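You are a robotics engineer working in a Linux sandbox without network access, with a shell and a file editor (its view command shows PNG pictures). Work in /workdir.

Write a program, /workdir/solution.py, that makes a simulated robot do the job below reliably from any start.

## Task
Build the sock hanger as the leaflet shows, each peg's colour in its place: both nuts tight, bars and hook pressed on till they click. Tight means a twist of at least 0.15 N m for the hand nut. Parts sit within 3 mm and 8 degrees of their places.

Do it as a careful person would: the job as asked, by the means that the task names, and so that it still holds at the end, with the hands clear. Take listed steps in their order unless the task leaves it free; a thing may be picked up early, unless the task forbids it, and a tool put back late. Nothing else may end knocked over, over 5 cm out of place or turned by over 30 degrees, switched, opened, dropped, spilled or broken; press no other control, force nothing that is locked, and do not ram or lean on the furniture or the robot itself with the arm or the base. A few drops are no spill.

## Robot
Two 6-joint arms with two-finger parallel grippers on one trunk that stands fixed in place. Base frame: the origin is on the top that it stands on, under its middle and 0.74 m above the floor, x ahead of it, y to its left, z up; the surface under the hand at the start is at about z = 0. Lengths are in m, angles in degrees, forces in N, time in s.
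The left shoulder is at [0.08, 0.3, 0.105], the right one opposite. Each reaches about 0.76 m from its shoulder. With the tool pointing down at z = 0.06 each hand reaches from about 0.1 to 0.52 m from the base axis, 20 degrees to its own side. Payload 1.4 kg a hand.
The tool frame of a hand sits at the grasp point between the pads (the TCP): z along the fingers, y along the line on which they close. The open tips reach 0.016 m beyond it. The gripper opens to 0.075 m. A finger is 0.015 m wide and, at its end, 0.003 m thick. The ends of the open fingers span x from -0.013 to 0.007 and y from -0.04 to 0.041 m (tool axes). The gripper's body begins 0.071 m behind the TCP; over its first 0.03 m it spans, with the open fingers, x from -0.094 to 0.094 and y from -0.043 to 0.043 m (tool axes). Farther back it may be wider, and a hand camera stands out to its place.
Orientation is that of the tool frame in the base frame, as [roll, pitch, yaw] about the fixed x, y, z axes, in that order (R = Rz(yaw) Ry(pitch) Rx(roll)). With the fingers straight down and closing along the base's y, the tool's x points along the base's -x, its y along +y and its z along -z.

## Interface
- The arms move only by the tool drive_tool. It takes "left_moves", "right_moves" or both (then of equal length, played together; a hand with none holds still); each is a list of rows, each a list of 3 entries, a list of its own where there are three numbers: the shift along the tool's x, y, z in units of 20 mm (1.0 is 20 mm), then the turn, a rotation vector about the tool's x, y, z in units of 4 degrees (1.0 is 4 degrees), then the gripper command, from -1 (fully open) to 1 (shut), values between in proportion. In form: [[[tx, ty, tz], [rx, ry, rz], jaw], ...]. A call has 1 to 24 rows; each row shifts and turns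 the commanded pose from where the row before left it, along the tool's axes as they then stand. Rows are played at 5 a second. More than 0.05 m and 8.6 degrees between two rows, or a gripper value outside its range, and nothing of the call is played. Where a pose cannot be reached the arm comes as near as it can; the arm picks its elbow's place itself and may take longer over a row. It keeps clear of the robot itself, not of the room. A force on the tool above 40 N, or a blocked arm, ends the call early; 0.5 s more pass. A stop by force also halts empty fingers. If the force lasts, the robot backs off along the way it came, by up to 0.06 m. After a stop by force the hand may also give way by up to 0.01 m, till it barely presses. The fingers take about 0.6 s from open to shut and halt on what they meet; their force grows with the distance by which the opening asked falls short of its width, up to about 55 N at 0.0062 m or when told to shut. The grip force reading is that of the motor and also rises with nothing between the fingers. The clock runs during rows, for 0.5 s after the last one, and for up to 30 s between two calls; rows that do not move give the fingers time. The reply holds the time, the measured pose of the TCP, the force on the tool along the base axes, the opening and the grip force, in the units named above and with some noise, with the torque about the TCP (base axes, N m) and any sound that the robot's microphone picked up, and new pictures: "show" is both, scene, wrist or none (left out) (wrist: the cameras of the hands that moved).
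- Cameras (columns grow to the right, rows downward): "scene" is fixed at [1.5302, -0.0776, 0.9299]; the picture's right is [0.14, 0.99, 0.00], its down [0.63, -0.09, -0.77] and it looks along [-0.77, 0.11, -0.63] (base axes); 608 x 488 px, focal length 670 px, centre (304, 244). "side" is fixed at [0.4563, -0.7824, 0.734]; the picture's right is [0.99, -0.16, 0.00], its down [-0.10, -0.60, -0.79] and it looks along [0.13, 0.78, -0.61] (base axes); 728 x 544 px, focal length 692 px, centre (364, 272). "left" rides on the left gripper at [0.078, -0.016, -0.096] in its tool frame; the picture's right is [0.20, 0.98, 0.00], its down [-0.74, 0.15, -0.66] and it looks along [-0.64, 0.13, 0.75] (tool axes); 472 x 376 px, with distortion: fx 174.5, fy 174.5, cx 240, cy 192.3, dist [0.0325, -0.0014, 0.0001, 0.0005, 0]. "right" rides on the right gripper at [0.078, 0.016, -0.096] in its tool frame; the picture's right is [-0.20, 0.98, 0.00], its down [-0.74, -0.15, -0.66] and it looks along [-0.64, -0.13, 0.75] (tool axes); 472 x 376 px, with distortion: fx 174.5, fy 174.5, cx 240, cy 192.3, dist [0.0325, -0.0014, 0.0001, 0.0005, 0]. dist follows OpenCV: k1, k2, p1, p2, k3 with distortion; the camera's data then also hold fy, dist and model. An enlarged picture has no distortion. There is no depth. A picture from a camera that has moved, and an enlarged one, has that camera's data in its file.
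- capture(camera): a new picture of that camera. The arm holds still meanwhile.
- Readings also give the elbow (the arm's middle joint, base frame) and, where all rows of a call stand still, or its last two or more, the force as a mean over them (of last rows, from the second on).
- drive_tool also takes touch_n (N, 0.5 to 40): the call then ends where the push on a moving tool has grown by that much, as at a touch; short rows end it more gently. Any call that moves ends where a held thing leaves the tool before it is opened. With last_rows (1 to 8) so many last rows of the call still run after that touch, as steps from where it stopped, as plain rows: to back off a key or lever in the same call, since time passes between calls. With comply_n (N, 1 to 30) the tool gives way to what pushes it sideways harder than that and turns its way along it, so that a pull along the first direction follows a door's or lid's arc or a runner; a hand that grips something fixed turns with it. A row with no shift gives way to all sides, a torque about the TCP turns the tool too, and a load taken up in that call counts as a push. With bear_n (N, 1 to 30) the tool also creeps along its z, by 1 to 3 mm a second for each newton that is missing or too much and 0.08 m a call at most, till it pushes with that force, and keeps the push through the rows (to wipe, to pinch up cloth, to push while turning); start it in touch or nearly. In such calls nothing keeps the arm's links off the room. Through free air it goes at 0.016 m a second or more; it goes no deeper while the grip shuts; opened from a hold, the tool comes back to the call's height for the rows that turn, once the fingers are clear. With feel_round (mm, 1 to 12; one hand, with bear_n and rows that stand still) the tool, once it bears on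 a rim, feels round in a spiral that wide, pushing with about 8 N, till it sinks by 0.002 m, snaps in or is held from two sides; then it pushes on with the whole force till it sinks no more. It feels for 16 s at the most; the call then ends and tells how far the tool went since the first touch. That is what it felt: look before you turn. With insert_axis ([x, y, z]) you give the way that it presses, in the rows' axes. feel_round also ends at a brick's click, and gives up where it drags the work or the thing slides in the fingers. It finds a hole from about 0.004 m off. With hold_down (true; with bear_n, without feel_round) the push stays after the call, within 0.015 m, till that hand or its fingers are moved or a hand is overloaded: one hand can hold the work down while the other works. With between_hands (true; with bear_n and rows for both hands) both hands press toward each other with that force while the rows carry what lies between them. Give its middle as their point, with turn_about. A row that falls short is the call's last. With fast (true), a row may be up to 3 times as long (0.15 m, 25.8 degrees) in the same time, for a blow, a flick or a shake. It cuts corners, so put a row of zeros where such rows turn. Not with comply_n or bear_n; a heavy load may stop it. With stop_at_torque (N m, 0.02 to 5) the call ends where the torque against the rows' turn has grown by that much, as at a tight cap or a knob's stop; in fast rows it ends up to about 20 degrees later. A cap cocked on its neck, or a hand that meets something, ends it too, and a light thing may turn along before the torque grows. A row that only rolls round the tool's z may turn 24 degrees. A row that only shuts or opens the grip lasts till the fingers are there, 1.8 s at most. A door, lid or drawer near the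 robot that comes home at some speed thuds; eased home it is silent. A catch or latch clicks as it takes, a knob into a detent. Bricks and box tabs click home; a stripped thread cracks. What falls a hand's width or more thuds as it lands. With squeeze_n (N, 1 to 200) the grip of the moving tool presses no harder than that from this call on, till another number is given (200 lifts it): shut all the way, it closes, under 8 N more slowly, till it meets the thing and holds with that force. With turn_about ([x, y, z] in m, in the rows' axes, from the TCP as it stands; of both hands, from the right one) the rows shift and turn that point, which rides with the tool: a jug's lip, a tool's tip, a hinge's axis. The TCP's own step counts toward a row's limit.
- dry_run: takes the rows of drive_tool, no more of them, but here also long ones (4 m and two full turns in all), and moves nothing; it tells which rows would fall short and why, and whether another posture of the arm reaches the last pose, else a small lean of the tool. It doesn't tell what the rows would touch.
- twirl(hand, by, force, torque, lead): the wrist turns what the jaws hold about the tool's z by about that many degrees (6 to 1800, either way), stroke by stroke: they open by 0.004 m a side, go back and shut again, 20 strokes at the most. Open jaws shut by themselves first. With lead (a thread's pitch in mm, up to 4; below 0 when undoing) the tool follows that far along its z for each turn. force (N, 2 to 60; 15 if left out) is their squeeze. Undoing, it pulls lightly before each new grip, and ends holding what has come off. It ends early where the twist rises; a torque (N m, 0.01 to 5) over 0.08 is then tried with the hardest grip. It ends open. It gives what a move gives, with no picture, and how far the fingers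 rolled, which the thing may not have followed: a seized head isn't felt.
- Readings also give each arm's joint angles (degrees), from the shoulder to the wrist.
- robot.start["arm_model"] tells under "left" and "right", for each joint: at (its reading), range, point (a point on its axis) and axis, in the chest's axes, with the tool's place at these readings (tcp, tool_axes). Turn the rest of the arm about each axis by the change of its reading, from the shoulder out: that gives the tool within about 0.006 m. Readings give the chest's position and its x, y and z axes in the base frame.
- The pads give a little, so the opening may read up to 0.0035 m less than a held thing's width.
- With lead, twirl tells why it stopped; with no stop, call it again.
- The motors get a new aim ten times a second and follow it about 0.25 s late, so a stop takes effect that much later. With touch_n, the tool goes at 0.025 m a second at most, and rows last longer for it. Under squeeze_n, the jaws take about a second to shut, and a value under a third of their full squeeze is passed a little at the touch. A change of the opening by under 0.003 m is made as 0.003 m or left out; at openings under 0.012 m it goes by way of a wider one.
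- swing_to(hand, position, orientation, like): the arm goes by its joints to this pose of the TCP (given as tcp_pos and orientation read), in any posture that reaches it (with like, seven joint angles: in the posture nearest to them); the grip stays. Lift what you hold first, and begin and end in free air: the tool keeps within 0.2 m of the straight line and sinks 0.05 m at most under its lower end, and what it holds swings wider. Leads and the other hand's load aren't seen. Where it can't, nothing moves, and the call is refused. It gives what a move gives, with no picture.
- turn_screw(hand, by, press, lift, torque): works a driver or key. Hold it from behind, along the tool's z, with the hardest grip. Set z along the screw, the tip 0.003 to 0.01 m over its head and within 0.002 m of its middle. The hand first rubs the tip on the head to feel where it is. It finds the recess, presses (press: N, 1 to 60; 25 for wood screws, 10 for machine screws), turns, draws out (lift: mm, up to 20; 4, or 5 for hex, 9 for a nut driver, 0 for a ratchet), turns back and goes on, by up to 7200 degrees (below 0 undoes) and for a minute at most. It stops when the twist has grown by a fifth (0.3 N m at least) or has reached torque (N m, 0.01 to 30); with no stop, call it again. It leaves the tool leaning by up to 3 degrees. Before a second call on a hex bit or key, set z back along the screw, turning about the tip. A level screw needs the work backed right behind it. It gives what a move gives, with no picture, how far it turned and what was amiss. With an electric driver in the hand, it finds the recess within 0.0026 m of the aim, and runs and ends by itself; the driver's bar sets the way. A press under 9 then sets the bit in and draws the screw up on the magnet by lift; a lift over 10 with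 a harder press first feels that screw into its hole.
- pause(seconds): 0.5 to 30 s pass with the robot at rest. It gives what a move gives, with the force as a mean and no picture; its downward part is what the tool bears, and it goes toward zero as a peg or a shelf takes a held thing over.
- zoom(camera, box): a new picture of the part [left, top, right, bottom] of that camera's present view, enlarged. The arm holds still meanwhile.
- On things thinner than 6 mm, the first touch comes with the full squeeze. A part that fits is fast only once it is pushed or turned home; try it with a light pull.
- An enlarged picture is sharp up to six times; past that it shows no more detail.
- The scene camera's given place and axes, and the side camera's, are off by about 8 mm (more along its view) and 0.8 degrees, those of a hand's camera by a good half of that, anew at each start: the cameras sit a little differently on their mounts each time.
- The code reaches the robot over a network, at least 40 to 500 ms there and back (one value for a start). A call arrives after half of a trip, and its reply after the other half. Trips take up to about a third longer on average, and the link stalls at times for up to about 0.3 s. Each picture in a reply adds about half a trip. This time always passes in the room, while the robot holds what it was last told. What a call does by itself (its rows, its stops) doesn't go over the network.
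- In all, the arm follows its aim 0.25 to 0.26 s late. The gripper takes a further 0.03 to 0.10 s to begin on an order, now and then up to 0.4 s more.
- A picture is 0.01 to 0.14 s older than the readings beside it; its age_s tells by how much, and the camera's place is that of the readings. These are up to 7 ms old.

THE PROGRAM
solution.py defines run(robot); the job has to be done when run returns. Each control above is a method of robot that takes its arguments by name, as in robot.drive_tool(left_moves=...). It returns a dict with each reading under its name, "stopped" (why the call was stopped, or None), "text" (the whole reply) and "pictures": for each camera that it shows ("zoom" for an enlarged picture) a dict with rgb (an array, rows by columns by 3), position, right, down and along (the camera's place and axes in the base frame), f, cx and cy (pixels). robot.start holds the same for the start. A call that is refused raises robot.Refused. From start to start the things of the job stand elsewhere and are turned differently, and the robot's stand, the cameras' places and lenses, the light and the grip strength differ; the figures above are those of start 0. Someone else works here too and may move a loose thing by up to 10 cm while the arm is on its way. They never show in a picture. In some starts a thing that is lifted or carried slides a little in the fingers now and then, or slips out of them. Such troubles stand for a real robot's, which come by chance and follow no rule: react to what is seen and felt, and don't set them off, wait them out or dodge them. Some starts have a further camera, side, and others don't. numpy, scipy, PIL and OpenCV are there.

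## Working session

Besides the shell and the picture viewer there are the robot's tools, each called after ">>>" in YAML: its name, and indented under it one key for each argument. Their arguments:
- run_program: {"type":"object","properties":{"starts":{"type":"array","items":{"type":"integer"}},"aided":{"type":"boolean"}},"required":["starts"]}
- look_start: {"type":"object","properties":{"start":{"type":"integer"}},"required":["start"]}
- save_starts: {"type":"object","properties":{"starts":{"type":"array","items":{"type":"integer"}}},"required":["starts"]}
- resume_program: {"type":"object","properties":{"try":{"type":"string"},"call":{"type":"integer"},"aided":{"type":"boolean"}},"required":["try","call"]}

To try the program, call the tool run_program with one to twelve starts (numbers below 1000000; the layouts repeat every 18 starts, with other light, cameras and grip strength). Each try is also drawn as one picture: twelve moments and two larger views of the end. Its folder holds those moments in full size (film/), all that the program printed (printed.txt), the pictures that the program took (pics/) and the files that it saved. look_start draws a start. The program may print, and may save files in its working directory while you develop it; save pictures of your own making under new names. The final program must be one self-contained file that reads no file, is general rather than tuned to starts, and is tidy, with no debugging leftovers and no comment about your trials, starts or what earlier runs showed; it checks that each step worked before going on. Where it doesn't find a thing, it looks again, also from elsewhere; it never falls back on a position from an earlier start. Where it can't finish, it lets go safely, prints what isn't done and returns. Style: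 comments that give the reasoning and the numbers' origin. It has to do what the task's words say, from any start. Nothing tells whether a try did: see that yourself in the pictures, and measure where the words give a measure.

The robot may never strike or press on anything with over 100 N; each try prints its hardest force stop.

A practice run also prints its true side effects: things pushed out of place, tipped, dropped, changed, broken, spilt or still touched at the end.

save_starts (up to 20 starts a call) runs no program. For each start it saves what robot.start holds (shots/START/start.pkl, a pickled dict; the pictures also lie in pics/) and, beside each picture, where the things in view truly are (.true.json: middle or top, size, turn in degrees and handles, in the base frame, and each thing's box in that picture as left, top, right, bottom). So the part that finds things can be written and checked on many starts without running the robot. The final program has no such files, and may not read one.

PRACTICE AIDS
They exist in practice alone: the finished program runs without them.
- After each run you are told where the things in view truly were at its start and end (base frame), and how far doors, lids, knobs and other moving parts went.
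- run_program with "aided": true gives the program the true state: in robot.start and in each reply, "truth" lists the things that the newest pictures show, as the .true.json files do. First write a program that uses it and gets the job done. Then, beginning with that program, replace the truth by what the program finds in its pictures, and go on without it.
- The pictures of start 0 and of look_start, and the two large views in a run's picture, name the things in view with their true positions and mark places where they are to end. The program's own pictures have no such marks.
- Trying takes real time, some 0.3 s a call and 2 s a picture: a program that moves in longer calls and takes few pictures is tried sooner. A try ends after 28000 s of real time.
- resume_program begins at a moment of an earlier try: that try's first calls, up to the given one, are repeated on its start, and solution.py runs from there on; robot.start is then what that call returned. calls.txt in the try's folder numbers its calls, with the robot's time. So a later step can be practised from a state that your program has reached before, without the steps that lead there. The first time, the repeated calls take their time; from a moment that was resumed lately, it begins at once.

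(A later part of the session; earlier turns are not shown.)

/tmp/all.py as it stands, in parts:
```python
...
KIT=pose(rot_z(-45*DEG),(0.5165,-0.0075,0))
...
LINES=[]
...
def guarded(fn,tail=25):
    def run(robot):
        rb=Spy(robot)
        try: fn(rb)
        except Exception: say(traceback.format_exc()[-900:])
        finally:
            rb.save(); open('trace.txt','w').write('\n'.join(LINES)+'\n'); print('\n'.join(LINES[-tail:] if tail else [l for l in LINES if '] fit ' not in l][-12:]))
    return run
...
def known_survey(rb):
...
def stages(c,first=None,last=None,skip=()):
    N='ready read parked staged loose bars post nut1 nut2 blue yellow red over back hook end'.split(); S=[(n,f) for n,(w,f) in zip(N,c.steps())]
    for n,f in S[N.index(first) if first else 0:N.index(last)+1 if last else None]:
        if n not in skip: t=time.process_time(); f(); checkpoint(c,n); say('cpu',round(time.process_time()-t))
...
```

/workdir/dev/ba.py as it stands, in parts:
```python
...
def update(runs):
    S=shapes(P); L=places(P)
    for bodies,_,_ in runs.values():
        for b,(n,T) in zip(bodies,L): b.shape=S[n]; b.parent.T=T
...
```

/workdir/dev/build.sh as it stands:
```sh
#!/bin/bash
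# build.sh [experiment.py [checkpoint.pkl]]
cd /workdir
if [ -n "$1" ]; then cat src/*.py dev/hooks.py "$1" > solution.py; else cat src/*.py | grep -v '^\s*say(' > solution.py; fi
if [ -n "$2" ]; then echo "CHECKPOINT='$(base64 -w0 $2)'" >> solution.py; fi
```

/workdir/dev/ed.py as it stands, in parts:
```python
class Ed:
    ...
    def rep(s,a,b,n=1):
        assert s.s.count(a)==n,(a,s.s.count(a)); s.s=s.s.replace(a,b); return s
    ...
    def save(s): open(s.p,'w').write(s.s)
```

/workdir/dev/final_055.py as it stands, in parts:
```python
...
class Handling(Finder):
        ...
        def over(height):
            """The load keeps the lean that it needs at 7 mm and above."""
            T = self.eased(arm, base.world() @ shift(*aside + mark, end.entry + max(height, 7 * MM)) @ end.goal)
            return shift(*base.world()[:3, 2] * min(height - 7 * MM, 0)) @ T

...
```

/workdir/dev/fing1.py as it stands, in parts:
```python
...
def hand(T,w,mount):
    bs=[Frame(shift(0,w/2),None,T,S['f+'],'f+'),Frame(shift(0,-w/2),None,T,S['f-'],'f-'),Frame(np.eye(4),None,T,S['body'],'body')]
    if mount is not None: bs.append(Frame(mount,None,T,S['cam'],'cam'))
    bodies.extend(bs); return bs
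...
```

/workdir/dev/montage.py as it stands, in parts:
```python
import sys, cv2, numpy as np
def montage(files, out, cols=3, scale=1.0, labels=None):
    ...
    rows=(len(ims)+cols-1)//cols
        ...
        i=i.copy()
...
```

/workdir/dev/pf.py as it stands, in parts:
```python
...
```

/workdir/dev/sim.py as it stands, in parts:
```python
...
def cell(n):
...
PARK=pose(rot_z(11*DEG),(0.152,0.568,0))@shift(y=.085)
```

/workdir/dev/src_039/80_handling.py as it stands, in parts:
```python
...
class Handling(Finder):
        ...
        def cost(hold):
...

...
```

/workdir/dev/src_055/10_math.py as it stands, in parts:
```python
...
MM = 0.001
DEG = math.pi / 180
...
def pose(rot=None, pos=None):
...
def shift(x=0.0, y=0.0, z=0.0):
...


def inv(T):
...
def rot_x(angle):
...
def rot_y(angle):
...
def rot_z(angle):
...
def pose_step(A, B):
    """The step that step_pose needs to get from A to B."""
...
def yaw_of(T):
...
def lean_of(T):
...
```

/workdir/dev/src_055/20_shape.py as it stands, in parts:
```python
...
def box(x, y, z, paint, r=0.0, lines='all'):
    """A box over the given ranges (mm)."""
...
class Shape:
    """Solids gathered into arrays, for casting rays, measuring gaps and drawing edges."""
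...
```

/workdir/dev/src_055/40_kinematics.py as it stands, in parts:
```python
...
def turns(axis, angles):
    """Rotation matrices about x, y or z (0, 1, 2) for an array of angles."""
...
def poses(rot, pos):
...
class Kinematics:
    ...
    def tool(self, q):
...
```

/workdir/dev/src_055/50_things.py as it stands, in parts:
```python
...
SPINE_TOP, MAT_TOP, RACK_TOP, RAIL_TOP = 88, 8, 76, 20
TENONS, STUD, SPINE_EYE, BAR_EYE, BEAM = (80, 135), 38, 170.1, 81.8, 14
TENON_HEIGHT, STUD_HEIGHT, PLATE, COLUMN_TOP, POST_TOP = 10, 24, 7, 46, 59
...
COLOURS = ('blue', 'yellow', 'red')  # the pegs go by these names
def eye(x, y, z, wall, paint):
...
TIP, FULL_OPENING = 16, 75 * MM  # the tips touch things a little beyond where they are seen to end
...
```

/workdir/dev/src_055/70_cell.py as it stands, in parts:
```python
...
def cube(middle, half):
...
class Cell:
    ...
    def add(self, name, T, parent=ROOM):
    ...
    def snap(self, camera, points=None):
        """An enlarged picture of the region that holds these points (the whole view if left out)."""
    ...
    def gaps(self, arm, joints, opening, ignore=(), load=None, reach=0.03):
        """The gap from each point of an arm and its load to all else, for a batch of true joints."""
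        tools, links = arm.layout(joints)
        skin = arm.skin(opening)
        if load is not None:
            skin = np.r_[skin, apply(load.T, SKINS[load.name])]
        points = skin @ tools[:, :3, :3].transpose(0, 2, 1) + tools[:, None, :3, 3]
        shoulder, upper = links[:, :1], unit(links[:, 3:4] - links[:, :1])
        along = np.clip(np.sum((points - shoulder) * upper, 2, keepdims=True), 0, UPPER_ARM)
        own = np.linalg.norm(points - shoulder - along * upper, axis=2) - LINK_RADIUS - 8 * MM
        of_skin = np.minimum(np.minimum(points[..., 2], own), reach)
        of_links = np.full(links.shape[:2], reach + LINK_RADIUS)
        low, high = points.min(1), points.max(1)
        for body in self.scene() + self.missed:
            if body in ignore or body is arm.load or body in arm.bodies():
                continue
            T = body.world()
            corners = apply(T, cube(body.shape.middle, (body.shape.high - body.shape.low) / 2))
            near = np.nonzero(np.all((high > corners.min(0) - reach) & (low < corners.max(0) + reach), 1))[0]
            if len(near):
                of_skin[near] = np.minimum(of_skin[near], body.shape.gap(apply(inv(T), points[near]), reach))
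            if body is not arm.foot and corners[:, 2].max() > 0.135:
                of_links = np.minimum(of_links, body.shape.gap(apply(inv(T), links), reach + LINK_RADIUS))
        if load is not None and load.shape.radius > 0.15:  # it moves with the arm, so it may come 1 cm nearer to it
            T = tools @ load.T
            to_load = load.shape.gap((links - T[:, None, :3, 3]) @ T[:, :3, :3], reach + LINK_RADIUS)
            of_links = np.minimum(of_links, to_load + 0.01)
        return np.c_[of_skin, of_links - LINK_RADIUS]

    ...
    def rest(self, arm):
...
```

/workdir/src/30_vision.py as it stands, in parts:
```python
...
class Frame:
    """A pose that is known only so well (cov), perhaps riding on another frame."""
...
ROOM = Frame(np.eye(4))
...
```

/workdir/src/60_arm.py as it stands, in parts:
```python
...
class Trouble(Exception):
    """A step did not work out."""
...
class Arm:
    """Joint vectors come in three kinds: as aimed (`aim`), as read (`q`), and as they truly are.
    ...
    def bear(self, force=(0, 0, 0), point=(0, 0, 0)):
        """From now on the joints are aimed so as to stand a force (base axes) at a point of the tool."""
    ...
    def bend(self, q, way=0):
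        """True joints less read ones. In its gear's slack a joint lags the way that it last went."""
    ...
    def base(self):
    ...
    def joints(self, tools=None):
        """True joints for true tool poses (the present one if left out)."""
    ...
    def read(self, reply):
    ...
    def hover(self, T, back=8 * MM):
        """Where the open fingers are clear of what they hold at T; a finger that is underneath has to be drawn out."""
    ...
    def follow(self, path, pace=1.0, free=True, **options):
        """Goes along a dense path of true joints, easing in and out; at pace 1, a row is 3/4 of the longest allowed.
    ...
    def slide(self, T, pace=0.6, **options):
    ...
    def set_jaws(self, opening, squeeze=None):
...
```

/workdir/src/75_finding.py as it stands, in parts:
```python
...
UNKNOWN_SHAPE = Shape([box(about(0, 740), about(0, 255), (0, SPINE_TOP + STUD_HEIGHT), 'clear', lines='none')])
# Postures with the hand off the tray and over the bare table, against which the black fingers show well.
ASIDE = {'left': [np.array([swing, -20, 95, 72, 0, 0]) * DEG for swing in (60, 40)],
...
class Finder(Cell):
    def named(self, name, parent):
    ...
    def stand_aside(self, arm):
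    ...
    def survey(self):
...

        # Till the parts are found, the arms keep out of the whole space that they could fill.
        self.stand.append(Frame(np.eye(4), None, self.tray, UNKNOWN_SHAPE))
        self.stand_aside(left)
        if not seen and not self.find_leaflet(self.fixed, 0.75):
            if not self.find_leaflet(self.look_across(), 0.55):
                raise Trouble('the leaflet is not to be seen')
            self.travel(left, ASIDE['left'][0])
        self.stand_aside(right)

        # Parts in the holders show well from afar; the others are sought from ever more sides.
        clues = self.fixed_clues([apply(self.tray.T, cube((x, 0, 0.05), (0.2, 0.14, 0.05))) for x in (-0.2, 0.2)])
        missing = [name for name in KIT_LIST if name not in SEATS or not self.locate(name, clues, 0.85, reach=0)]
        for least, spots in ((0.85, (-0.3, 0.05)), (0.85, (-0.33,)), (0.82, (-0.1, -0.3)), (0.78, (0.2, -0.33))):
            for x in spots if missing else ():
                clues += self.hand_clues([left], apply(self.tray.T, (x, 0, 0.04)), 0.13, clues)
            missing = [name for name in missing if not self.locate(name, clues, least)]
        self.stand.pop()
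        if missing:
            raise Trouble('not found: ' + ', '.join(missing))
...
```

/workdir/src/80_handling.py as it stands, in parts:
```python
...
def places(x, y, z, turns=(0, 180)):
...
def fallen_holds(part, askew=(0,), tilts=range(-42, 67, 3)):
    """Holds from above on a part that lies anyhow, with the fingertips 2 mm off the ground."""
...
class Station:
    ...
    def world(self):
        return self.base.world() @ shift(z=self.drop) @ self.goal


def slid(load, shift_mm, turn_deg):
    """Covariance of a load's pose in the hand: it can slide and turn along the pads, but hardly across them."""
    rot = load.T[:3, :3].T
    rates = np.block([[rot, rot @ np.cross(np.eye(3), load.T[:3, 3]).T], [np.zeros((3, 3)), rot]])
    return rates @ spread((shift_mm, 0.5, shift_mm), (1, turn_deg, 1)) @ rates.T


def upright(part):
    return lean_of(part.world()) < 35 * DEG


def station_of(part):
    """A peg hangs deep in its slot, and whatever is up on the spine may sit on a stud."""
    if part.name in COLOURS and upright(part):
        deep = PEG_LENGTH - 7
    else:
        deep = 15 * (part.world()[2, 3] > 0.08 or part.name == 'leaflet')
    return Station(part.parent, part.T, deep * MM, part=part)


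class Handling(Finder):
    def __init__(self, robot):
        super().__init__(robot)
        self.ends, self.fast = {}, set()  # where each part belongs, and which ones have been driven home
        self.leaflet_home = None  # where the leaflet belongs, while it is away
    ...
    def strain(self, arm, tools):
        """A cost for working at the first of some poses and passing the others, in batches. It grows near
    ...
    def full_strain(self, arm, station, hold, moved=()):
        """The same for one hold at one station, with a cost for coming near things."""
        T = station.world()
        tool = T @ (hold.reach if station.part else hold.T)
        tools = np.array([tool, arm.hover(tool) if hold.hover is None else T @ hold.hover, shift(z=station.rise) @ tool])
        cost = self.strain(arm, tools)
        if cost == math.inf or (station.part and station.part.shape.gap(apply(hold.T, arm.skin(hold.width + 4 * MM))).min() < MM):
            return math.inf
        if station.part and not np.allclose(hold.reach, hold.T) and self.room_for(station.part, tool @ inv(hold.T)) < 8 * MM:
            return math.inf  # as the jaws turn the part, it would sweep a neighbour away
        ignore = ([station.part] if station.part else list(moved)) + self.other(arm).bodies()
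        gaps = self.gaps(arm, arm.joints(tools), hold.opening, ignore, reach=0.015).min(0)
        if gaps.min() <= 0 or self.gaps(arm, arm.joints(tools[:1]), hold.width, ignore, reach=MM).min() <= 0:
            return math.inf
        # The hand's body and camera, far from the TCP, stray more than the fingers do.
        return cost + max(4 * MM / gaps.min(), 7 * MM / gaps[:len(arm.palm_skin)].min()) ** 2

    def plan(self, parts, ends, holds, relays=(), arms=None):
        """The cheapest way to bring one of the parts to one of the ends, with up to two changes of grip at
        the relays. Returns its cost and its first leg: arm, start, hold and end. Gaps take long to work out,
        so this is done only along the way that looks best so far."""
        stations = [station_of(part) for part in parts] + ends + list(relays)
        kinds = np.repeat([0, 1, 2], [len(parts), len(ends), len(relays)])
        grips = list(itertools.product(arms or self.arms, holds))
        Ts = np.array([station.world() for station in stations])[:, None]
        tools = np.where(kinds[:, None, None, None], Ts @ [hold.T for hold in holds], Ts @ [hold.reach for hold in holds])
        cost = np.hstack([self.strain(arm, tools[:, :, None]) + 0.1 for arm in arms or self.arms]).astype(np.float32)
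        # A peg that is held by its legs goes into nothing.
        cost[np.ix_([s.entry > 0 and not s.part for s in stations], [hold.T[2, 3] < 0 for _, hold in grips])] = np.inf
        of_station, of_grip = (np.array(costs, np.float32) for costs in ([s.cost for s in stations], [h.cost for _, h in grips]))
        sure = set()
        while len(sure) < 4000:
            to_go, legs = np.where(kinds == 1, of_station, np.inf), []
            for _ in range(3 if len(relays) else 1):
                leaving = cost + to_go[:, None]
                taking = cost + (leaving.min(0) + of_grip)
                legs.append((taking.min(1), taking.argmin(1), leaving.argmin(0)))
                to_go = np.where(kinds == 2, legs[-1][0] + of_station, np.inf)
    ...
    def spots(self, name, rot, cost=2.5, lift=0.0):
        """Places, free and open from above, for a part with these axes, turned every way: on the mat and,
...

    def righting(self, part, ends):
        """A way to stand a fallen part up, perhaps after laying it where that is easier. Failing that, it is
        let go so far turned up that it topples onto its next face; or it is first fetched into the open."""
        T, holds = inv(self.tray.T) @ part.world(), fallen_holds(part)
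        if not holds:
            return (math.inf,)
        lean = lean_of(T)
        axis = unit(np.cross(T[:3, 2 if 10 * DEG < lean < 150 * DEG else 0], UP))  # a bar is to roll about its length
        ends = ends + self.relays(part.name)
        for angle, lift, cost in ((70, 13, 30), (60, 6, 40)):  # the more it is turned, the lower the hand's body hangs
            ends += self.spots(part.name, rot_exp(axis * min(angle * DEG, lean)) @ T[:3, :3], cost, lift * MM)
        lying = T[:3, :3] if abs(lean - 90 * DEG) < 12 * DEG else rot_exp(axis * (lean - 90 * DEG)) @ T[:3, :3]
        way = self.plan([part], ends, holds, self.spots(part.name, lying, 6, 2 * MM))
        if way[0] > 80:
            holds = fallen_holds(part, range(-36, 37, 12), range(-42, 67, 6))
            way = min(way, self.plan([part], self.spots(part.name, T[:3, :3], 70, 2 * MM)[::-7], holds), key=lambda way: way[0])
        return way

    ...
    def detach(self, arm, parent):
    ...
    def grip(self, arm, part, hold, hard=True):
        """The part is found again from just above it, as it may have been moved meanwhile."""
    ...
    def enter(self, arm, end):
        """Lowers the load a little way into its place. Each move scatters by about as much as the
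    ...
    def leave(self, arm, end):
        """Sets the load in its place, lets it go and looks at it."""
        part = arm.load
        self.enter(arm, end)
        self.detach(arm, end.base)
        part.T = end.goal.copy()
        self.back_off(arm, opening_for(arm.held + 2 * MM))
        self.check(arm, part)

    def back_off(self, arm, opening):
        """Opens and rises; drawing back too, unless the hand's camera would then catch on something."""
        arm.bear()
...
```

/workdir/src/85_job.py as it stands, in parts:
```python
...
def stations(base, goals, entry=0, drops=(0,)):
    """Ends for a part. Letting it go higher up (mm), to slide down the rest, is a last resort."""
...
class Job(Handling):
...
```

View /workdir/view/m92.png

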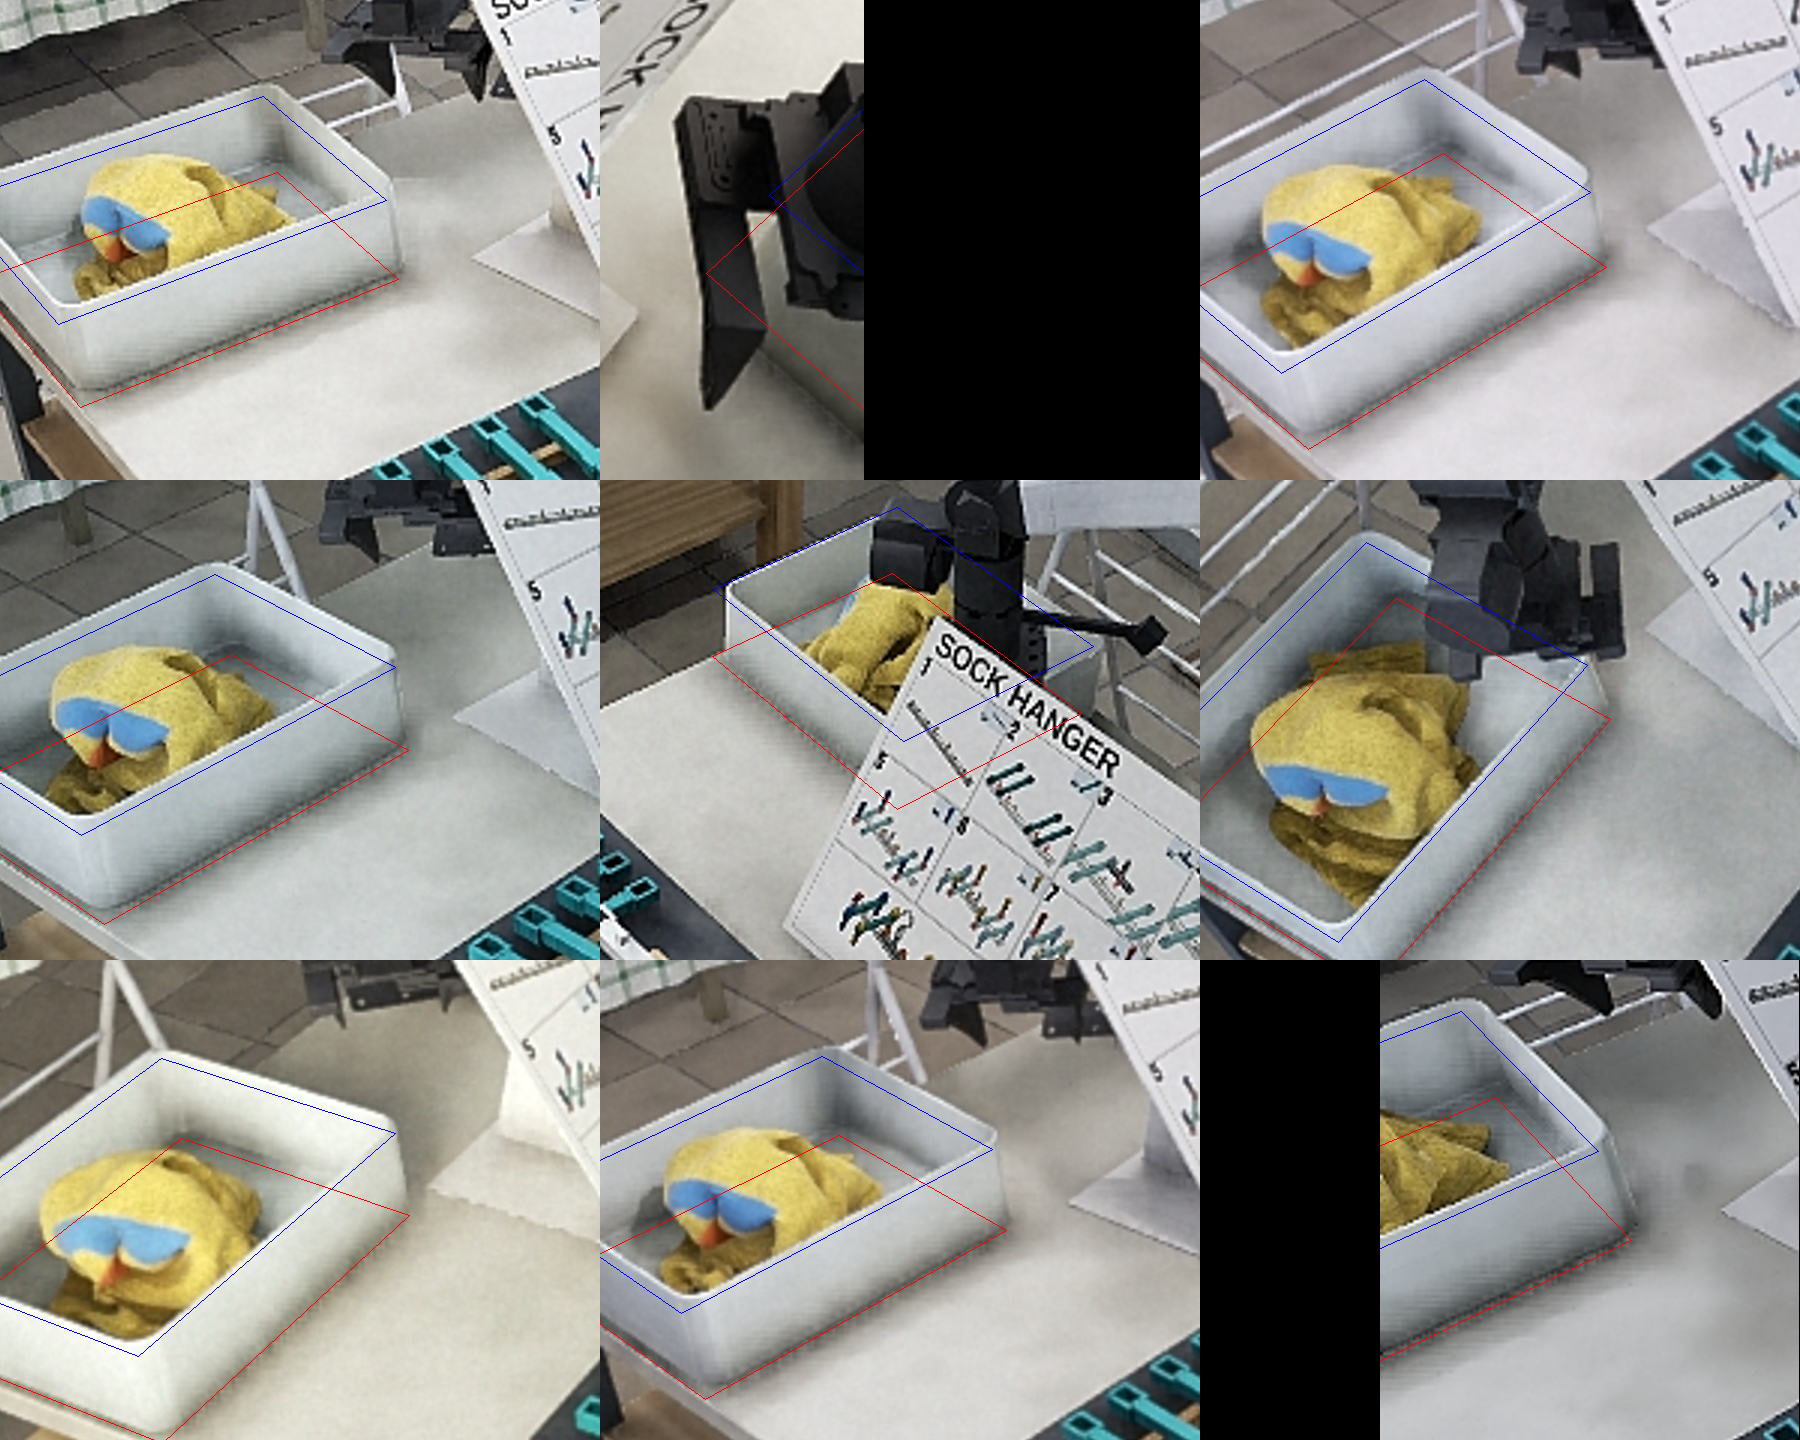

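```bash
cd /workdir
grep -n "'clear'" src/*.py | cut -c1-170; cat dev/env.py; sed -n 20,60p dev/sim.py; cat dev/e25.py; ls shots | tr '\n' ' '; sed -n '/^def step_pose/,/^$/p;/^def pose_step/,/^$/p;/^def rot_exp/,/^$/p;/^def lean_of/,/^$/p;/^def best_of/,/^$/p' src/*.py
```

```text
src/20_shape.py:11:         'clear': (0, 0, 0)}  # clear things are in the arms' way, but hide nothing
src/20_shape.py:92:        near &= self.paints != PAINTS.index('clear')
src/50_things.py:116:                  rod((-20, 0, -116), apply(mount, cube.mean(0)) / MM, 6, 'clear', sides=4, lines='none'),
src/50_things.py:117:                  Solid(*np.split(apply(mount, cube), 2), 'clear', lines='none')])
src/50_things.py:130:                    box(about(0, 76), about(0, 204), (-105, -35), 'clear', lines='none')])
src/75_finding.py:124:UNKNOWN_SHAPE = Shape([box(about(0, 740), about(0, 255), (0, SPINE_TOP + STUD_HEIGHT), 'clear', lines='none')])
import sys,os,json,glob,pickle,time,itertools
SRC=sorted(glob.glob('/workdir/src/*.py'))
for _f in SRC: exec(compile(open(_f).read(),_f,'exec'))
np.set_printoptions(precision=2,suppress=True,linewidth=190)
sys.path.insert(0,'/workdir/dev')
from montage import montage
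KIT=pose(rot_z(-45*DEG),(0.5165,-0.0075,0))
def at(u,v,z,a=0): return KIT@pose(rot_z(a*DEG),np.array([u,v,z])*MM)
def loadpic(f):
    j=json.load(open(f[:-4]+'.json')); j['rgb']=cv2.imread(f)[:,:,::-1].copy()
    if 'dist' in j:
        K=np.array([[j['f'],0,j['cx']-.5],[0,j['fy'],j['cy']-.5],[0,0,1]]); j['rgb']=cv2.undistort(j['rgb'],K,np.array(j['dist']))
    return j
def overlay(view,bodies,scene,scale=1,spacing=3):
    im=cv2.resize(view.rgb[:,:,::-1].copy(),None,fx=scale,fy=scale,interpolation=cv2.INTER_CUBIC)
    scene=[b for b in scene if view.shows(b)]
    for b in bodies:
        if not view.shows(b): continue
        o=Outline(view,b,scene,spacing/scale)
        for (u,v),pl in zip(o.start,o.plain):
            im[min(int((v+.5)*scale),im.shape[0]-1),min(int((u+.5)*scale),im.shape[1]-1)]=(0,255,0) if pl else (255,0,255)
            if scale<=1: im[min(int((v+.5)*scale)+1,im.shape[0]-1),min(int((u+.5)*scale),im.shape[1]-1)]=(0,255,0) if pl else (255,0,255)
    return im
MMD=np.array([1e3]*3+[1/DEG]*3)
    q=a.joints(q) if np.ndim(q)==2 else q
    a.q=a.reading_for(q); a.q=a.reading_for(q); a.place()
    if w is not None:
        a.width=w
        for f,s in zip(a.fingers,(-1,1)): f.T=shift(y=s*w/2)
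def who(c,a,q,w,load=None):
    S=c.scene(); g0=c.gaps(a,q[None],w,ignore=S,load=load,reach=.03).min(); out={'own':round(g0*1e3,1)} if g0<.0299 else {}
    for b in S:
        g=c.gaps(a,q[None],w,ignore=[x for x in S if x is not b],load=load,reach=.03).min()
        if g<g0-1e-6: out[b.name+str(S.index(b))]=round(g*1e3,1)
    return {k:float(v) for k,v in out.items()}
PARK=pose(rot_z(11*DEG),(0.152,0.568,0))@shift(y=.085)
def main(rb):
    c=known_survey(rb); c.colours=COLOURS
    left,right=c.arms
    left.slide(shift(z=0.04) @ left.hand.T); right.slide(shift(0, -0.01, 0.03) @ right.hand.T); c.rest(right)
    stages(c,'parked')
run=guarded(main,0)
0 1 10 100 11 12 1234 13 14 15 15678 159012 16 17 18 19 2 20 20002 2345 260123 26789 3 300003 3456 371234 37890 4 4567 482345 48901 5 500 54321 593456 6 604567 617 7 715678 777777 8 9 937890 999999 def rot_exp(vector):
    return cv2.Rodrigues(np.asarray(vector, float))[0]

def step_pose(T, step):
    """T shifted by step[:3] and turned by step[3:], both along its own axes."""
    return T @ pose(rot_exp(step[3:]), step[:3])

def pose_step(A, B):
    """The step that step_pose needs to get from A to B."""
    D = inv(A) @ B
    return np.r_[D[:3, 3], rot_log(D[:3, :3])]

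def lean_of(T):
    return math.acos(np.clip(T[2, 2], -1, 1))

def best_of(entries):
    return max(entries, key=lambda entry: entry[0])
```

```bash
cd /workdir && export OMP_NUM_THREADS=1 OPENBLAS_NUM_THREADS=1 && python3 - <<'EOF'
import sys; sys.path.insert(0,'/workdir/dev')
from ed import Ed
e=Ed('src/50_things.py')
e.rep("TENONS, STUD, SPINE_EYE, BAR_EYE, BEAM = (80, 135), 38, 170.1, 81.8, 14","TENONS, STUD, SPINE_EYE, BAR_EYE, BAR_END, BEAM = (80, 135), 38, 170.1, 81.8, 94.7, 14")
e.save()
e=Ed('src/75_finding.py')
e.rep("# Postures with the hand off the tray","""# The table's back corners are hardly in view and hold other things, such as a 9 cm tub. The arms keep above them.
CORNERS_SHAPE = Shape([box(x, (-700, -335), (0, 100), 'clear', lines='none') for x in ((-800, -470), (170, 600))])
# Postures with the hand off the tray""")
e.rep("""        self.stand_aside(right)

        # Parts""","""        self.stand_aside(right)
        self.stand.insert(0, Frame(self.tray.T.copy(), shape=CORNERS_SHAPE, name='corners'))

        # Parts""")
e.save()
e=Ed('src/70_cell.py')
e.rep("            if body is not arm.foot and corners[:, 2].max() > 0.135:","            if body.name == 'corners' or (body is not arm.foot and corners[:, 2].max() > 0.135):")
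e.save()
e=Ed('src/80_handling.py')
e.rep("""        return self.base.world() @ shift(z=self.drop) @ self.goal

""","""        return self.base.world() @ shift(z=self.drop) @ self.goal

    def sweep(self, tool, count):
        \"\"\"Poses through which the tool goes on from here before it lets go.\"\"\"
        return []


class Pivot(Station):
    \"\"\"No wrist turns far enough to turn a bar over. So the bar is held by an eye and stood on its other end, right
    side up, at a pitch. Then the hand swings down till its fingers have a slope, and the bar turns in the eased grip.\"\"\"

    PINCH = shift(z=10 * MM)  # where the pads bear, in the tool's frame

    def __init__(self, spot, pitch, slope, turn=0):
        self.spot, self.pitch, self.slope, self.foot = spot, pitch, slope, spot.goal @ shift(y=-BAR_END * MM)
        goal = self.foot @ pose(rot_x(pitch * DEG)) @ pose(rot_z(turn * DEG), (0, BAR_END * MM, 0))
        super().__init__(spot.base, goal, cost=spot.cost + 4)

    def sweep(self, tool, count):
        \"\"\"The arc widens, so that the bar's foot is dragged along and can't jam. It ends with the tips 6 mm off the ground.\"\"\"
        foot, parts = self.base.world() @ self.foot, np.linspace(0, 1, count)
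        T = inv(foot) @ tool @ self.PINCH
        arc = turns(0, parts * (4.6 * DEG - math.atan2(T[2, 3], T[1, 3]))) @ T[:3, 3] * (1 + 0.06 * parts[:, None])
        rots = turns(0, parts * (self.slope * DEG - math.atan2(-T[2, 2], -T[1, 2]))) @ T[:3, :3]
        return foot @ poses(rots, arc) @ inv(self.PINCH)

""")
e.rep("""        tools = np.array([tool, arm.hover(tool) if hold.hover is None else T @ hold.hover, shift(z=station.rise) @ tool])
""","""        hover = arm.hover(tool) if hold.hover is None else T @ hold.hover
        tools = np.array([tool, hover, shift(z=station.rise) @ tool, *station.sweep(tool, 7)])
""")
e.rep("""        # A peg that is held by its legs goes into nothing.
        cost[np.ix_([s.entry > 0 and not s.part for s in stations], [hold.T[2, 3] < 0 for _, hold in grips])] = np.inf
""","""        # A peg that is held by its legs goes into nothing, and a bar can pivot only in fingers that come from beyond its end.
        cost[np.ix_([s.entry > 0 and not s.part for s in stations], [hold.T[2, 3] < 0 for _, hold in grips])] = np.inf
        cost[np.ix_([isinstance(s, Pivot) for s in stations], [abs(hold.T[1, 3]) < 0.088 for _, hold in grips])] = np.inf
""")
e.rep("""    def righting(self, part, ends):
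""","""    def pivots(self, bar):
        \"\"\"For each arm and some of the holds on an eye, the pivots at which the arm is most at ease.\"\"\"
        pivots = [Pivot(spot, pitch, slope) for spot in self.spots('bar', np.eye(3)) for pitch in (45, 70) for slope in (55, 90, 125)]
        best = {}
        for hold in fallen_holds(bar, tilts=(-39, 33, 48, 63)):
            if hold.T[1, 3] > 0.088:
                tools = np.array([pivot.sweep(pivot.world() @ hold.T, 3) for pivot in pivots])
                for arm in self.arms:
                    best.update(dict.fromkeys(np.argsort(self.strain(arm, tools))[:40]))
        return [Pivot(pivots[i].spot, pivots[i].pitch, pivots[i].slope, turn) for i in best for turn in (0, 180)]

    def righting(self, part, ends):
""")
e.rep("""        lean = lean_of(T)
        axis =""","""        lean = lean_of(T)
        if part.name == 'bar' and lean > 150 * DEG:
            way = self.plan([part], self.pivots(part), holds, self.spots('bar', rot_y(math.pi), 6, 2 * MM))
            if way[0] < 80:
                return way
        axis =""")
e.rep("""        self.enter(arm, end)
        self.detach(arm, end.base)
        part.T = end.goal.copy()
""","""        self.enter(arm, end)
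        self.detach(arm, end.base)
        part.T = end.goal.copy()
        if isinstance(end, Pivot):
            arm.set_jaws(0, 7)
            arm.follow(arm.joints(end.sweep(arm.hand.T, 40)), 0.35, free=False)
            part.T = end.spot.goal @ shift(y=0.01)
""")
e.save()
EOF
cat > dev/flip.py <<'EOF'
exec(open('/workdir/dev/sim.py').read())
LAST=[]
def say(*a): LAST[:]=a
def setup(n,done=1):
    c=cell(n); c.leaflet_home=c.leaflet.T.copy(); c.leaflet.T=PARK.copy()
    c.stand.insert(0, Frame(c.tray.T.copy(), shape=CORNERS_SHAPE, name='corners'))
    nuts=c.named('nut',c.tray); nuts[0].T=pose(pos=(.02,.1,.008)); nuts[1].T=pose(pos=(0,-.1,.008))
    bars=c.named('bar',c.tray); X=(-135,-80,80,135)
    for b,x in zip(bars[:done],X): b.parent=c.spine; b.T=shift(x*MM)
    return c,bars[done],stations(c.spine,places(X[done],0,0),TENON_HEIGHT,[3])
def tilt(T): return round(math.degrees(math.acos(-T[2,2]))),round(math.degrees(math.atan2(T[1,2],T[0,2])))
if __name__=='__main__':
    rng=np.random.default_rng(int(sys.argv[1])); OLD=len(sys.argv)>3
    for k in range(int(sys.argv[2])):
        n=int(rng.integers(18)); done=int(rng.integers(4)); c,bar,ends=setup(n,done)
        if k==0:
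            c,bar,ends=setup(6,1); bar.T=inv(KIT)@pose(rot_z(116*DEG)@rot_y(math.pi),(.25,-.071,.014))
        elif k%2: bar.T=pose(rot_z(rng.normal()*6*DEG)@rot_y(math.pi),(rng.uniform(.22,.225+.04*done),rng.normal()*.01,.034))
        else:
            sp=c.spots('bar',rot_y(math.pi)); bar.T=sp[rng.integers(len(sp))].goal.copy()
        t=time.process_time(); w=c.righting(bar,ends)
        print(n,done,(bar.T[:3,3]*1e3).round(),round(yaw_of(bar.T)/DEG),'%.1fs'%(time.process_time()-t),'NONE' if len(w)==1 else (type(w[4]).__name__,getattr(w[4],'pitch',''),getattr(w[4],'slope',''),LAST[2:]),flush=True)
EOF
(python3 dev/flip.py 0 12 > /tmp/f0.txt 2>&1 & python3 dev/flip.py 1 12 > /tmp/f1.txt 2>&1; wait); cut -c1-330 /tmp/f0.txt /tmp/f1.txt
```

```text
15 2 [-144. -233.   14.] -19 2.4s ('Pivot', 70, 90, [np.float32(17.0), 132, [('right', [-144.0, -233.0, 14.0], (36, 71), 136), ('right', [-65.0, -249.0, 89.0], (74, 120), 130)]])
9 1 [221.  -5.  34.] -176 2.5s ('Pivot', 70, 90, [np.float32(13.4), 165, [('right', [221.0, -5.0, 34.0], (48, 94), 59), ('right', [124.0, -324.0, 89.0], (62, -8), 111)]])
11 3 [-113. -287.   14.] 111 3.0s ('Pivot', 70, 90, [np.float32(16.0), 232, [('right', [-113.0, -287.0, 14.0], (21, 21), 115), ('right', [-210.0, -178.0, 89.0], (89, 141), 137)]])
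10 3 [337.  -6.  34.] 176 1.9s ('Pivot', 70, 90, [np.float32(14.9), 39, [('right', [337.0, -6.0, 34.0], (54, 86), 34), ('right', [-296.0, -278.0, 89.0], (56, 175), 108)]])
13 2 [ 60. -60.  22.] -90 4.8s ('Station', '', '', [np.float32(27.1), 802, [('right', [60.0, -60.0, 22.0], (48, 0), 50), ('right', [180.0, -100.0, 24.0], (48, 0), 57), ('right', [180.0, -100.0, 24.0], (39, 0), 61), ('right', [-7.0, -266.0, 89.0], (71, 27), 128)]])
7 3 [311.  -7.  34.] 179 1.8s ('Pivot', 70, 90, [np.float32(14.1), 40, [('right', [311.0, -7.0, 34.0], (54, 89), 42), ('right', [-152.0, -201.0, 89.0], (56, 148), 103)]])
1 3 [220. 100.  22.] 90 4.8s NONE
9 0 [220.  14.  34.] -174 2.3s ('Pivot', 70, 90, [np.float32(14.0), 110, [('right', [220.0, 14.0, 34.0], (51, 96), 55), ('right', [124.0, -324.0, 89.0], (59, -8), 109)]])
5 0 [ -39. -292.   14.] -28 1.8s ('Pivot', 70, 90, [np.float32(16.9), 40, [('right', [-39.0, -292.0, 14.0], (18, -118), 56), ('right', [76.0, -165.0, 89.0], (92, 92), 135)]])
9 2 [253.  -7.  34.] -175 2.1s ('Pivot', 70, 90, [np.float32(13.6), 84, [('right', [253.0, -7.0, 34.0], (54, 95), 54), ('right', [124.0, -324.0, 89.0], (56, -8), 108)]])
14 3 [-109. -250.   14.] -53 2.9s ('Pivot', 70, 90, [np.float32(15.8), 240, [('right', [-109.0, -250.0, 14.0], (36, 37), 124), ('right', [60.0, -199.0, 89.0], (74, 37), 125)]])
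12 3 [269.  -2.  34.] 174 2.2s ('Pivot', 70, 90, [np.float32(13.5), 103, [('right', [269.0, -2.0, 34.0], (51, 84), 60), ('right', [-171.0, -253.0, 89.0], (59, 61), 120)]])
8 2 [-144. -233.   14.] -19 2.3s ('Pivot', 70, 90, [np.float32(17.0), 132, [('right', [-144.0, -233.0, 14.0], (36, 71), 136), ('right', [-65.0, -249.0, 89.0], (74, 120), 130)]])
13 3 [339.   9.  34.] -178 4.9s ('Station', '', '', [np.float32(84.2), 18, [('right', [339.0, 9.0, 34.0], (48, 92), 36), ('right', [-60.0, -235.0, 16.0], (48, 119), 131)]])
15 1 [-176. -242.   14.] 1 9.0s ('Station', '', '', [np.float32(26.5), 2011, [('right', [-176.0, -242.0, 14.0], (30, 91), 128), ('right', [140.0, -100.0, 24.0], (30, 0), 52), ('right', [140.0, -100.0, 24.0], (39, 0), 63), ('right', [-63.0, -209.0, 89.0], (71, 31), 114)]])
14 1 [221.   0.  34.] -178 2.2s ('Pivot', 70, 90, [np.float32(13.4), 134, [('right', [221.0, 0.0, 34.0], (48, 92), 60), ('right', [-226.0, -233.0, 89.0], (62, 157), 114)]])
7 3 [ -39. -235.   14.] -92 3.2s ('Pivot', 70, 90, [np.float32(15.8), 304, [('right', [-39.0, -235.0, 14.0], (39, -2), 92), ('right', [76.0, -208.0, 89.0], (71, 28), 118)]])
14 1 [234.   6.  34.] 179 2.2s ('Pivot', 70, 90, [np.float32(13.5), 127, [('right', [234.0, 6.0, 34.0], (48, 89), 58), ('right', [-226.0, -233.0, 89.0], (62, 157), 114)]])
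17 0 [-164. -291.   14.] -5 2.1s ('Pivot', 70, 55, [np.float32(14.9), 106, [('left', [-164.0, -291.0, 14.0], (33, -95), 78), ('left', [122.0, -60.0, 97.0], (77, 0), 68)]])
7 3 [314.  -3.  34.] 178 1.8s ('Pivot', 70, 90, [np.float32(14.2), 38, [('right', [314.0, -3.0, 34.0], (54, 88), 40), ('right', [-152.0, -201.0, 89.0], (56, 148), 103)]])
3 1 [-102. -294.   14.] -94 4.1s ('Pivot', 70, 90, [np.float32(15.9), 470, [('right', [-102.0, -294.0, 14.0], (36, -4), 93), ('right', [85.0, -183.0, 89.0], (74, 86), 120)]])
2 3 [311.  -2.  34.] 164 1.9s ('Pivot', 70, 90, [np.float32(13.5), 73, [('right', [311.0, -2.0, 34.0], (51, 74), 58), ('right', [-217.0, -233.0, 89.0], (59, 157), 110)]])
16 1 [  26. -238.   14.] -21 1.9s ('Pivot', 70, 90, [np.float32(17.0), 69, [('right', [26.0, -238.0, 14.0], (36, 69), 138), ('right', [-261.0, -311.0, 89.0], (74, 159), 135)]])
2 1 [225. -11.  34.] 179 1.9s ('Pivot', 70, 90, [np.float32(13.3), 105, [('right', [225.0, -11.0, 34.0], (45, 89), 61), ('right', [-217.0, -233.0, 89.0], (65, 157), 113)]])
```

```bash
cd /workdir && export OMP_NUM_THREADS=1 OPENBLAS_NUM_THREADS=1 && cat > dev/e33.py <<'EOF'
# bars only: some are turned over on purpose, some let fall, to exercise the recovery
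def main(rb):
    c=Job(rb); rb.cell=c
    rng=np.random.default_rng(int(abs(sum(rb.start['right_tcp_pos'])*1e5))+SEED); state={'jaw':None,'done':set(),'k':0}
    _attach=Handling.attach; _play=Arm.play; _bring=Handling.bring; _leave=Handling.leave; _rel=Handling.relocate
    def attach(self,arm,part,hold):
        _attach(self,arm,part,hold)
        if part.name=='bar' and id(part) not in state['done']:
            state[id(part)]=(arm.hand.T[:3,3].copy(),rng.uniform(.02,.07))
        state['done'].add(id(part))
    class R:
        Refused=rb.Refused
        def __init__(s,k,jaw): s.k,s.jaw=k,jaw
        def swing_to(s,**kw): return rb.swing_to(**kw)
        def drive_tool(s,**kw):
            for key in kw:
                if key.endswith('_moves'):
                    for row in kw[key][-2:]: row[2]=s.jaw
            return rb.drive_tool(**kw)
    def play(self,aims,**o):
        p=self.load; doom=state.get(id(p)); aims=list(aims)
        if doom and len(aims)>1:
            d=np.linalg.norm((self.base()@self.kin.tool(np.array([q+self.bend(q) for q in aims])))[:,:3,3]-doom[0],axis=1)
            if d.max()>doom[1]:
                k=int(np.argmax(d>doom[1])); del state[id(p)]; jaw=1-2*(self.held+.012)/FULL_OPENING
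                self.robot=R(k,jaw)
                try: _play(self,aims[:k+2],**o)
                finally: self.robot=rb
                self.jaw=jaw; self.load=None; p.T,p.parent=p.world(),ROOM; self.bear()
                say('DROP',p.name,round(doom[1]*1e3),(pose_step(c.tray.T,p.T)[:3]*1e3).round())
                raise Trouble(f'the {p.name} was let fall')
        return _play(self,aims,**o)
    def bring(self,parts,ends):
        if parts[0].name=='bar':
            state['k']+=1
            if FLIP[state['k']-1]:
                b=min(parts,key=lambda b:b.T[0,3]); state['done'].add(id(b)); b.T=b.T@pose(rot_y(math.pi),(0,0,BEAM*MM)); parts=[b]; say('FLIP')
        return _bring(self,parts,ends)
    def leave(self,arm,end):
        if isinstance(end,Pivot): say('PIVOT',end.pitch,end.slope,(end.spot.goal[:3,3]*1e3).round(),round(yaw_of(end.spot.goal)/DEG))
        return _leave(self,arm,end)
    def relocate(self,part):
        _rel(self,part); T=inv(c.tray.T)@part.world(); say('FOUND',(T[:3,3]*1e3).round(),'lean',round(lean_of(T)/DEG),'yaw',round(math.atan2(T[1,1],T[0,1])/DEG)-90)
    _follow=Arm.follow
    def follow(self,path,pace=1.0,free=True,**o):
        r=_follow(self,path,pace,free,**o)
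        if pace==.35:
            say('SWEPT',r['stopped'],self.width,self.force); c.snap(c.fixed[0],cube(self.hand.T[:3,3],.16))
        return r
    Handling.attach,Arm.play,Handling.bring,Handling.leave,Handling.relocate,Arm.follow=attach,play,bring,leave,relocate,follow
    FLIP=rng.permutation([1,1,0,0])
    if type(rb.r).__name__=='Mock':
        c=known_survey(rb); c.colours=COLOURS; left,right=c.arms
        left.slide(shift(z=0.04) @ left.hand.T); right.slide(shift(0, -0.01, 0.03) @ right.hand.T); c.rest(right)
        stages(c,'parked','loose')
    else: stages(c,None,'loose')
    say('summary',len([l for l in LINES if 'TROUBLE' in l]),'troubles')
SEED=0
run=guarded(main,1)
EOF
dev/build.sh dev/e33.py; timeout 550 python3 dev/mock.py 2 2>&1 | tail -20 | cut -c1-250; ls /tmp/*.txt | head; cat dev/tv.sh
```

```text
/tmp/a.txt
/tmp/b.txt
/tmp/f0.txt
/tmp/f1.txt
/tmp/l1.txt
/tmp/l2.txt
/tmp/o1.txt
/tmp/o2.txt
/tmp/rg1.txt
/tmp/trace.txt
tv () 
{ 
    awk -v a="$2" -v b="$3" '{n=substr($1,2)+0} n>=a&&n<=b' runs/$1/trace.txt | grep -v "  read\|  push\|\] cpu\| locate \|  turn" | awk '{k=$1; if($3=="fit"){if($0~/BAD/&&n[k]++<1)print} else print}' | cut -c1-${4:-190}
}
```

```bash
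cd /workdir && tail -30 dev/mock.py | cut -c1-200; ls -la /tmp/trace.txt
```

```text
            if c is not None:
                a=c.arms[h=='right']; P=apply(a.hand.T,np.c_[np.full(200,.003),np.linspace(-.02,.02,200),np.full(200,.007)])
                for t in c.things:
                    if t.name not in('tray','spine'):
                        i=np.nonzero(t.shape.gap(apply(inv(t.world()),P))<.006)[0]
                        if len(i): s.w[h]=max(s.w[h],getattr(c,'expect',0) -(.0017 if t.name!='leaflet' else 0))
        s.t+=.2*n+.7; return s.reply([h for h,m in (('left',left_moves),('right',right_moves)) if m] if show=='wrist' else ())
    def swing_to(s,hand,position,orientation,like=None):
        s.T[hand]=pose(Rotation.from_euler('xyz',orientation,degrees=True).as_matrix(),position); s.t+=1; s.track(hand); return s.reply()
    def pause(s,seconds): s.t+=seconds; return s.reply()
    def capture(s,camera): return s.reply([camera])
    def zoom(s,camera,box):
        r=s.reply([camera]); s.t+=.2; return {'stopped':None,'text':'','pictures':{'zoom':r['pictures'][camera]}}
_g=Handling.grip
def _grip(self,arm,part,hold,*a,**k):
    self.expect=hold.width; return _g(self,arm,part,hold,*a,**k)
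Handling.grip=_grip
_t=Handling.turn
def _turn(self,arm,tools,sq,pace,**k):
    self.expect=.022; t,s=_t(self,arm,tools,sq,pace,**k); return t,bool(k)
Handling.turn=_turn
_ml=Job.move_leaflet
def _mv(self,*a): self.expect=.003; return _ml(self,*a)
Job.move_leaflet=_mv
# blank pictures: fits change nothing and claim success
_real=Fit.search
Fit.search=lambda self,scale:(_real(self,scale) if self.views[0].rgb.std()>1 else 0)
_sup=Fit.support
Fit.support=lambda self,body=None,view=None:(_sup(self,body,view) if self.views[0].rgb.std()>1 else (1.,200))
m=Mock(int(sys.argv[1]) if len(sys.argv)>1 else 1); os.chdir('/tmp'); t0=time.time(); run(m); print('mock ok: calls',m.n,'pictures',m.pics,'time',round(m.t),'cpu',round(time.time()-t0,1))
-rw-r--r-- 1 agent agent 34212 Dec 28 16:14 /tmp/trace.txt
```

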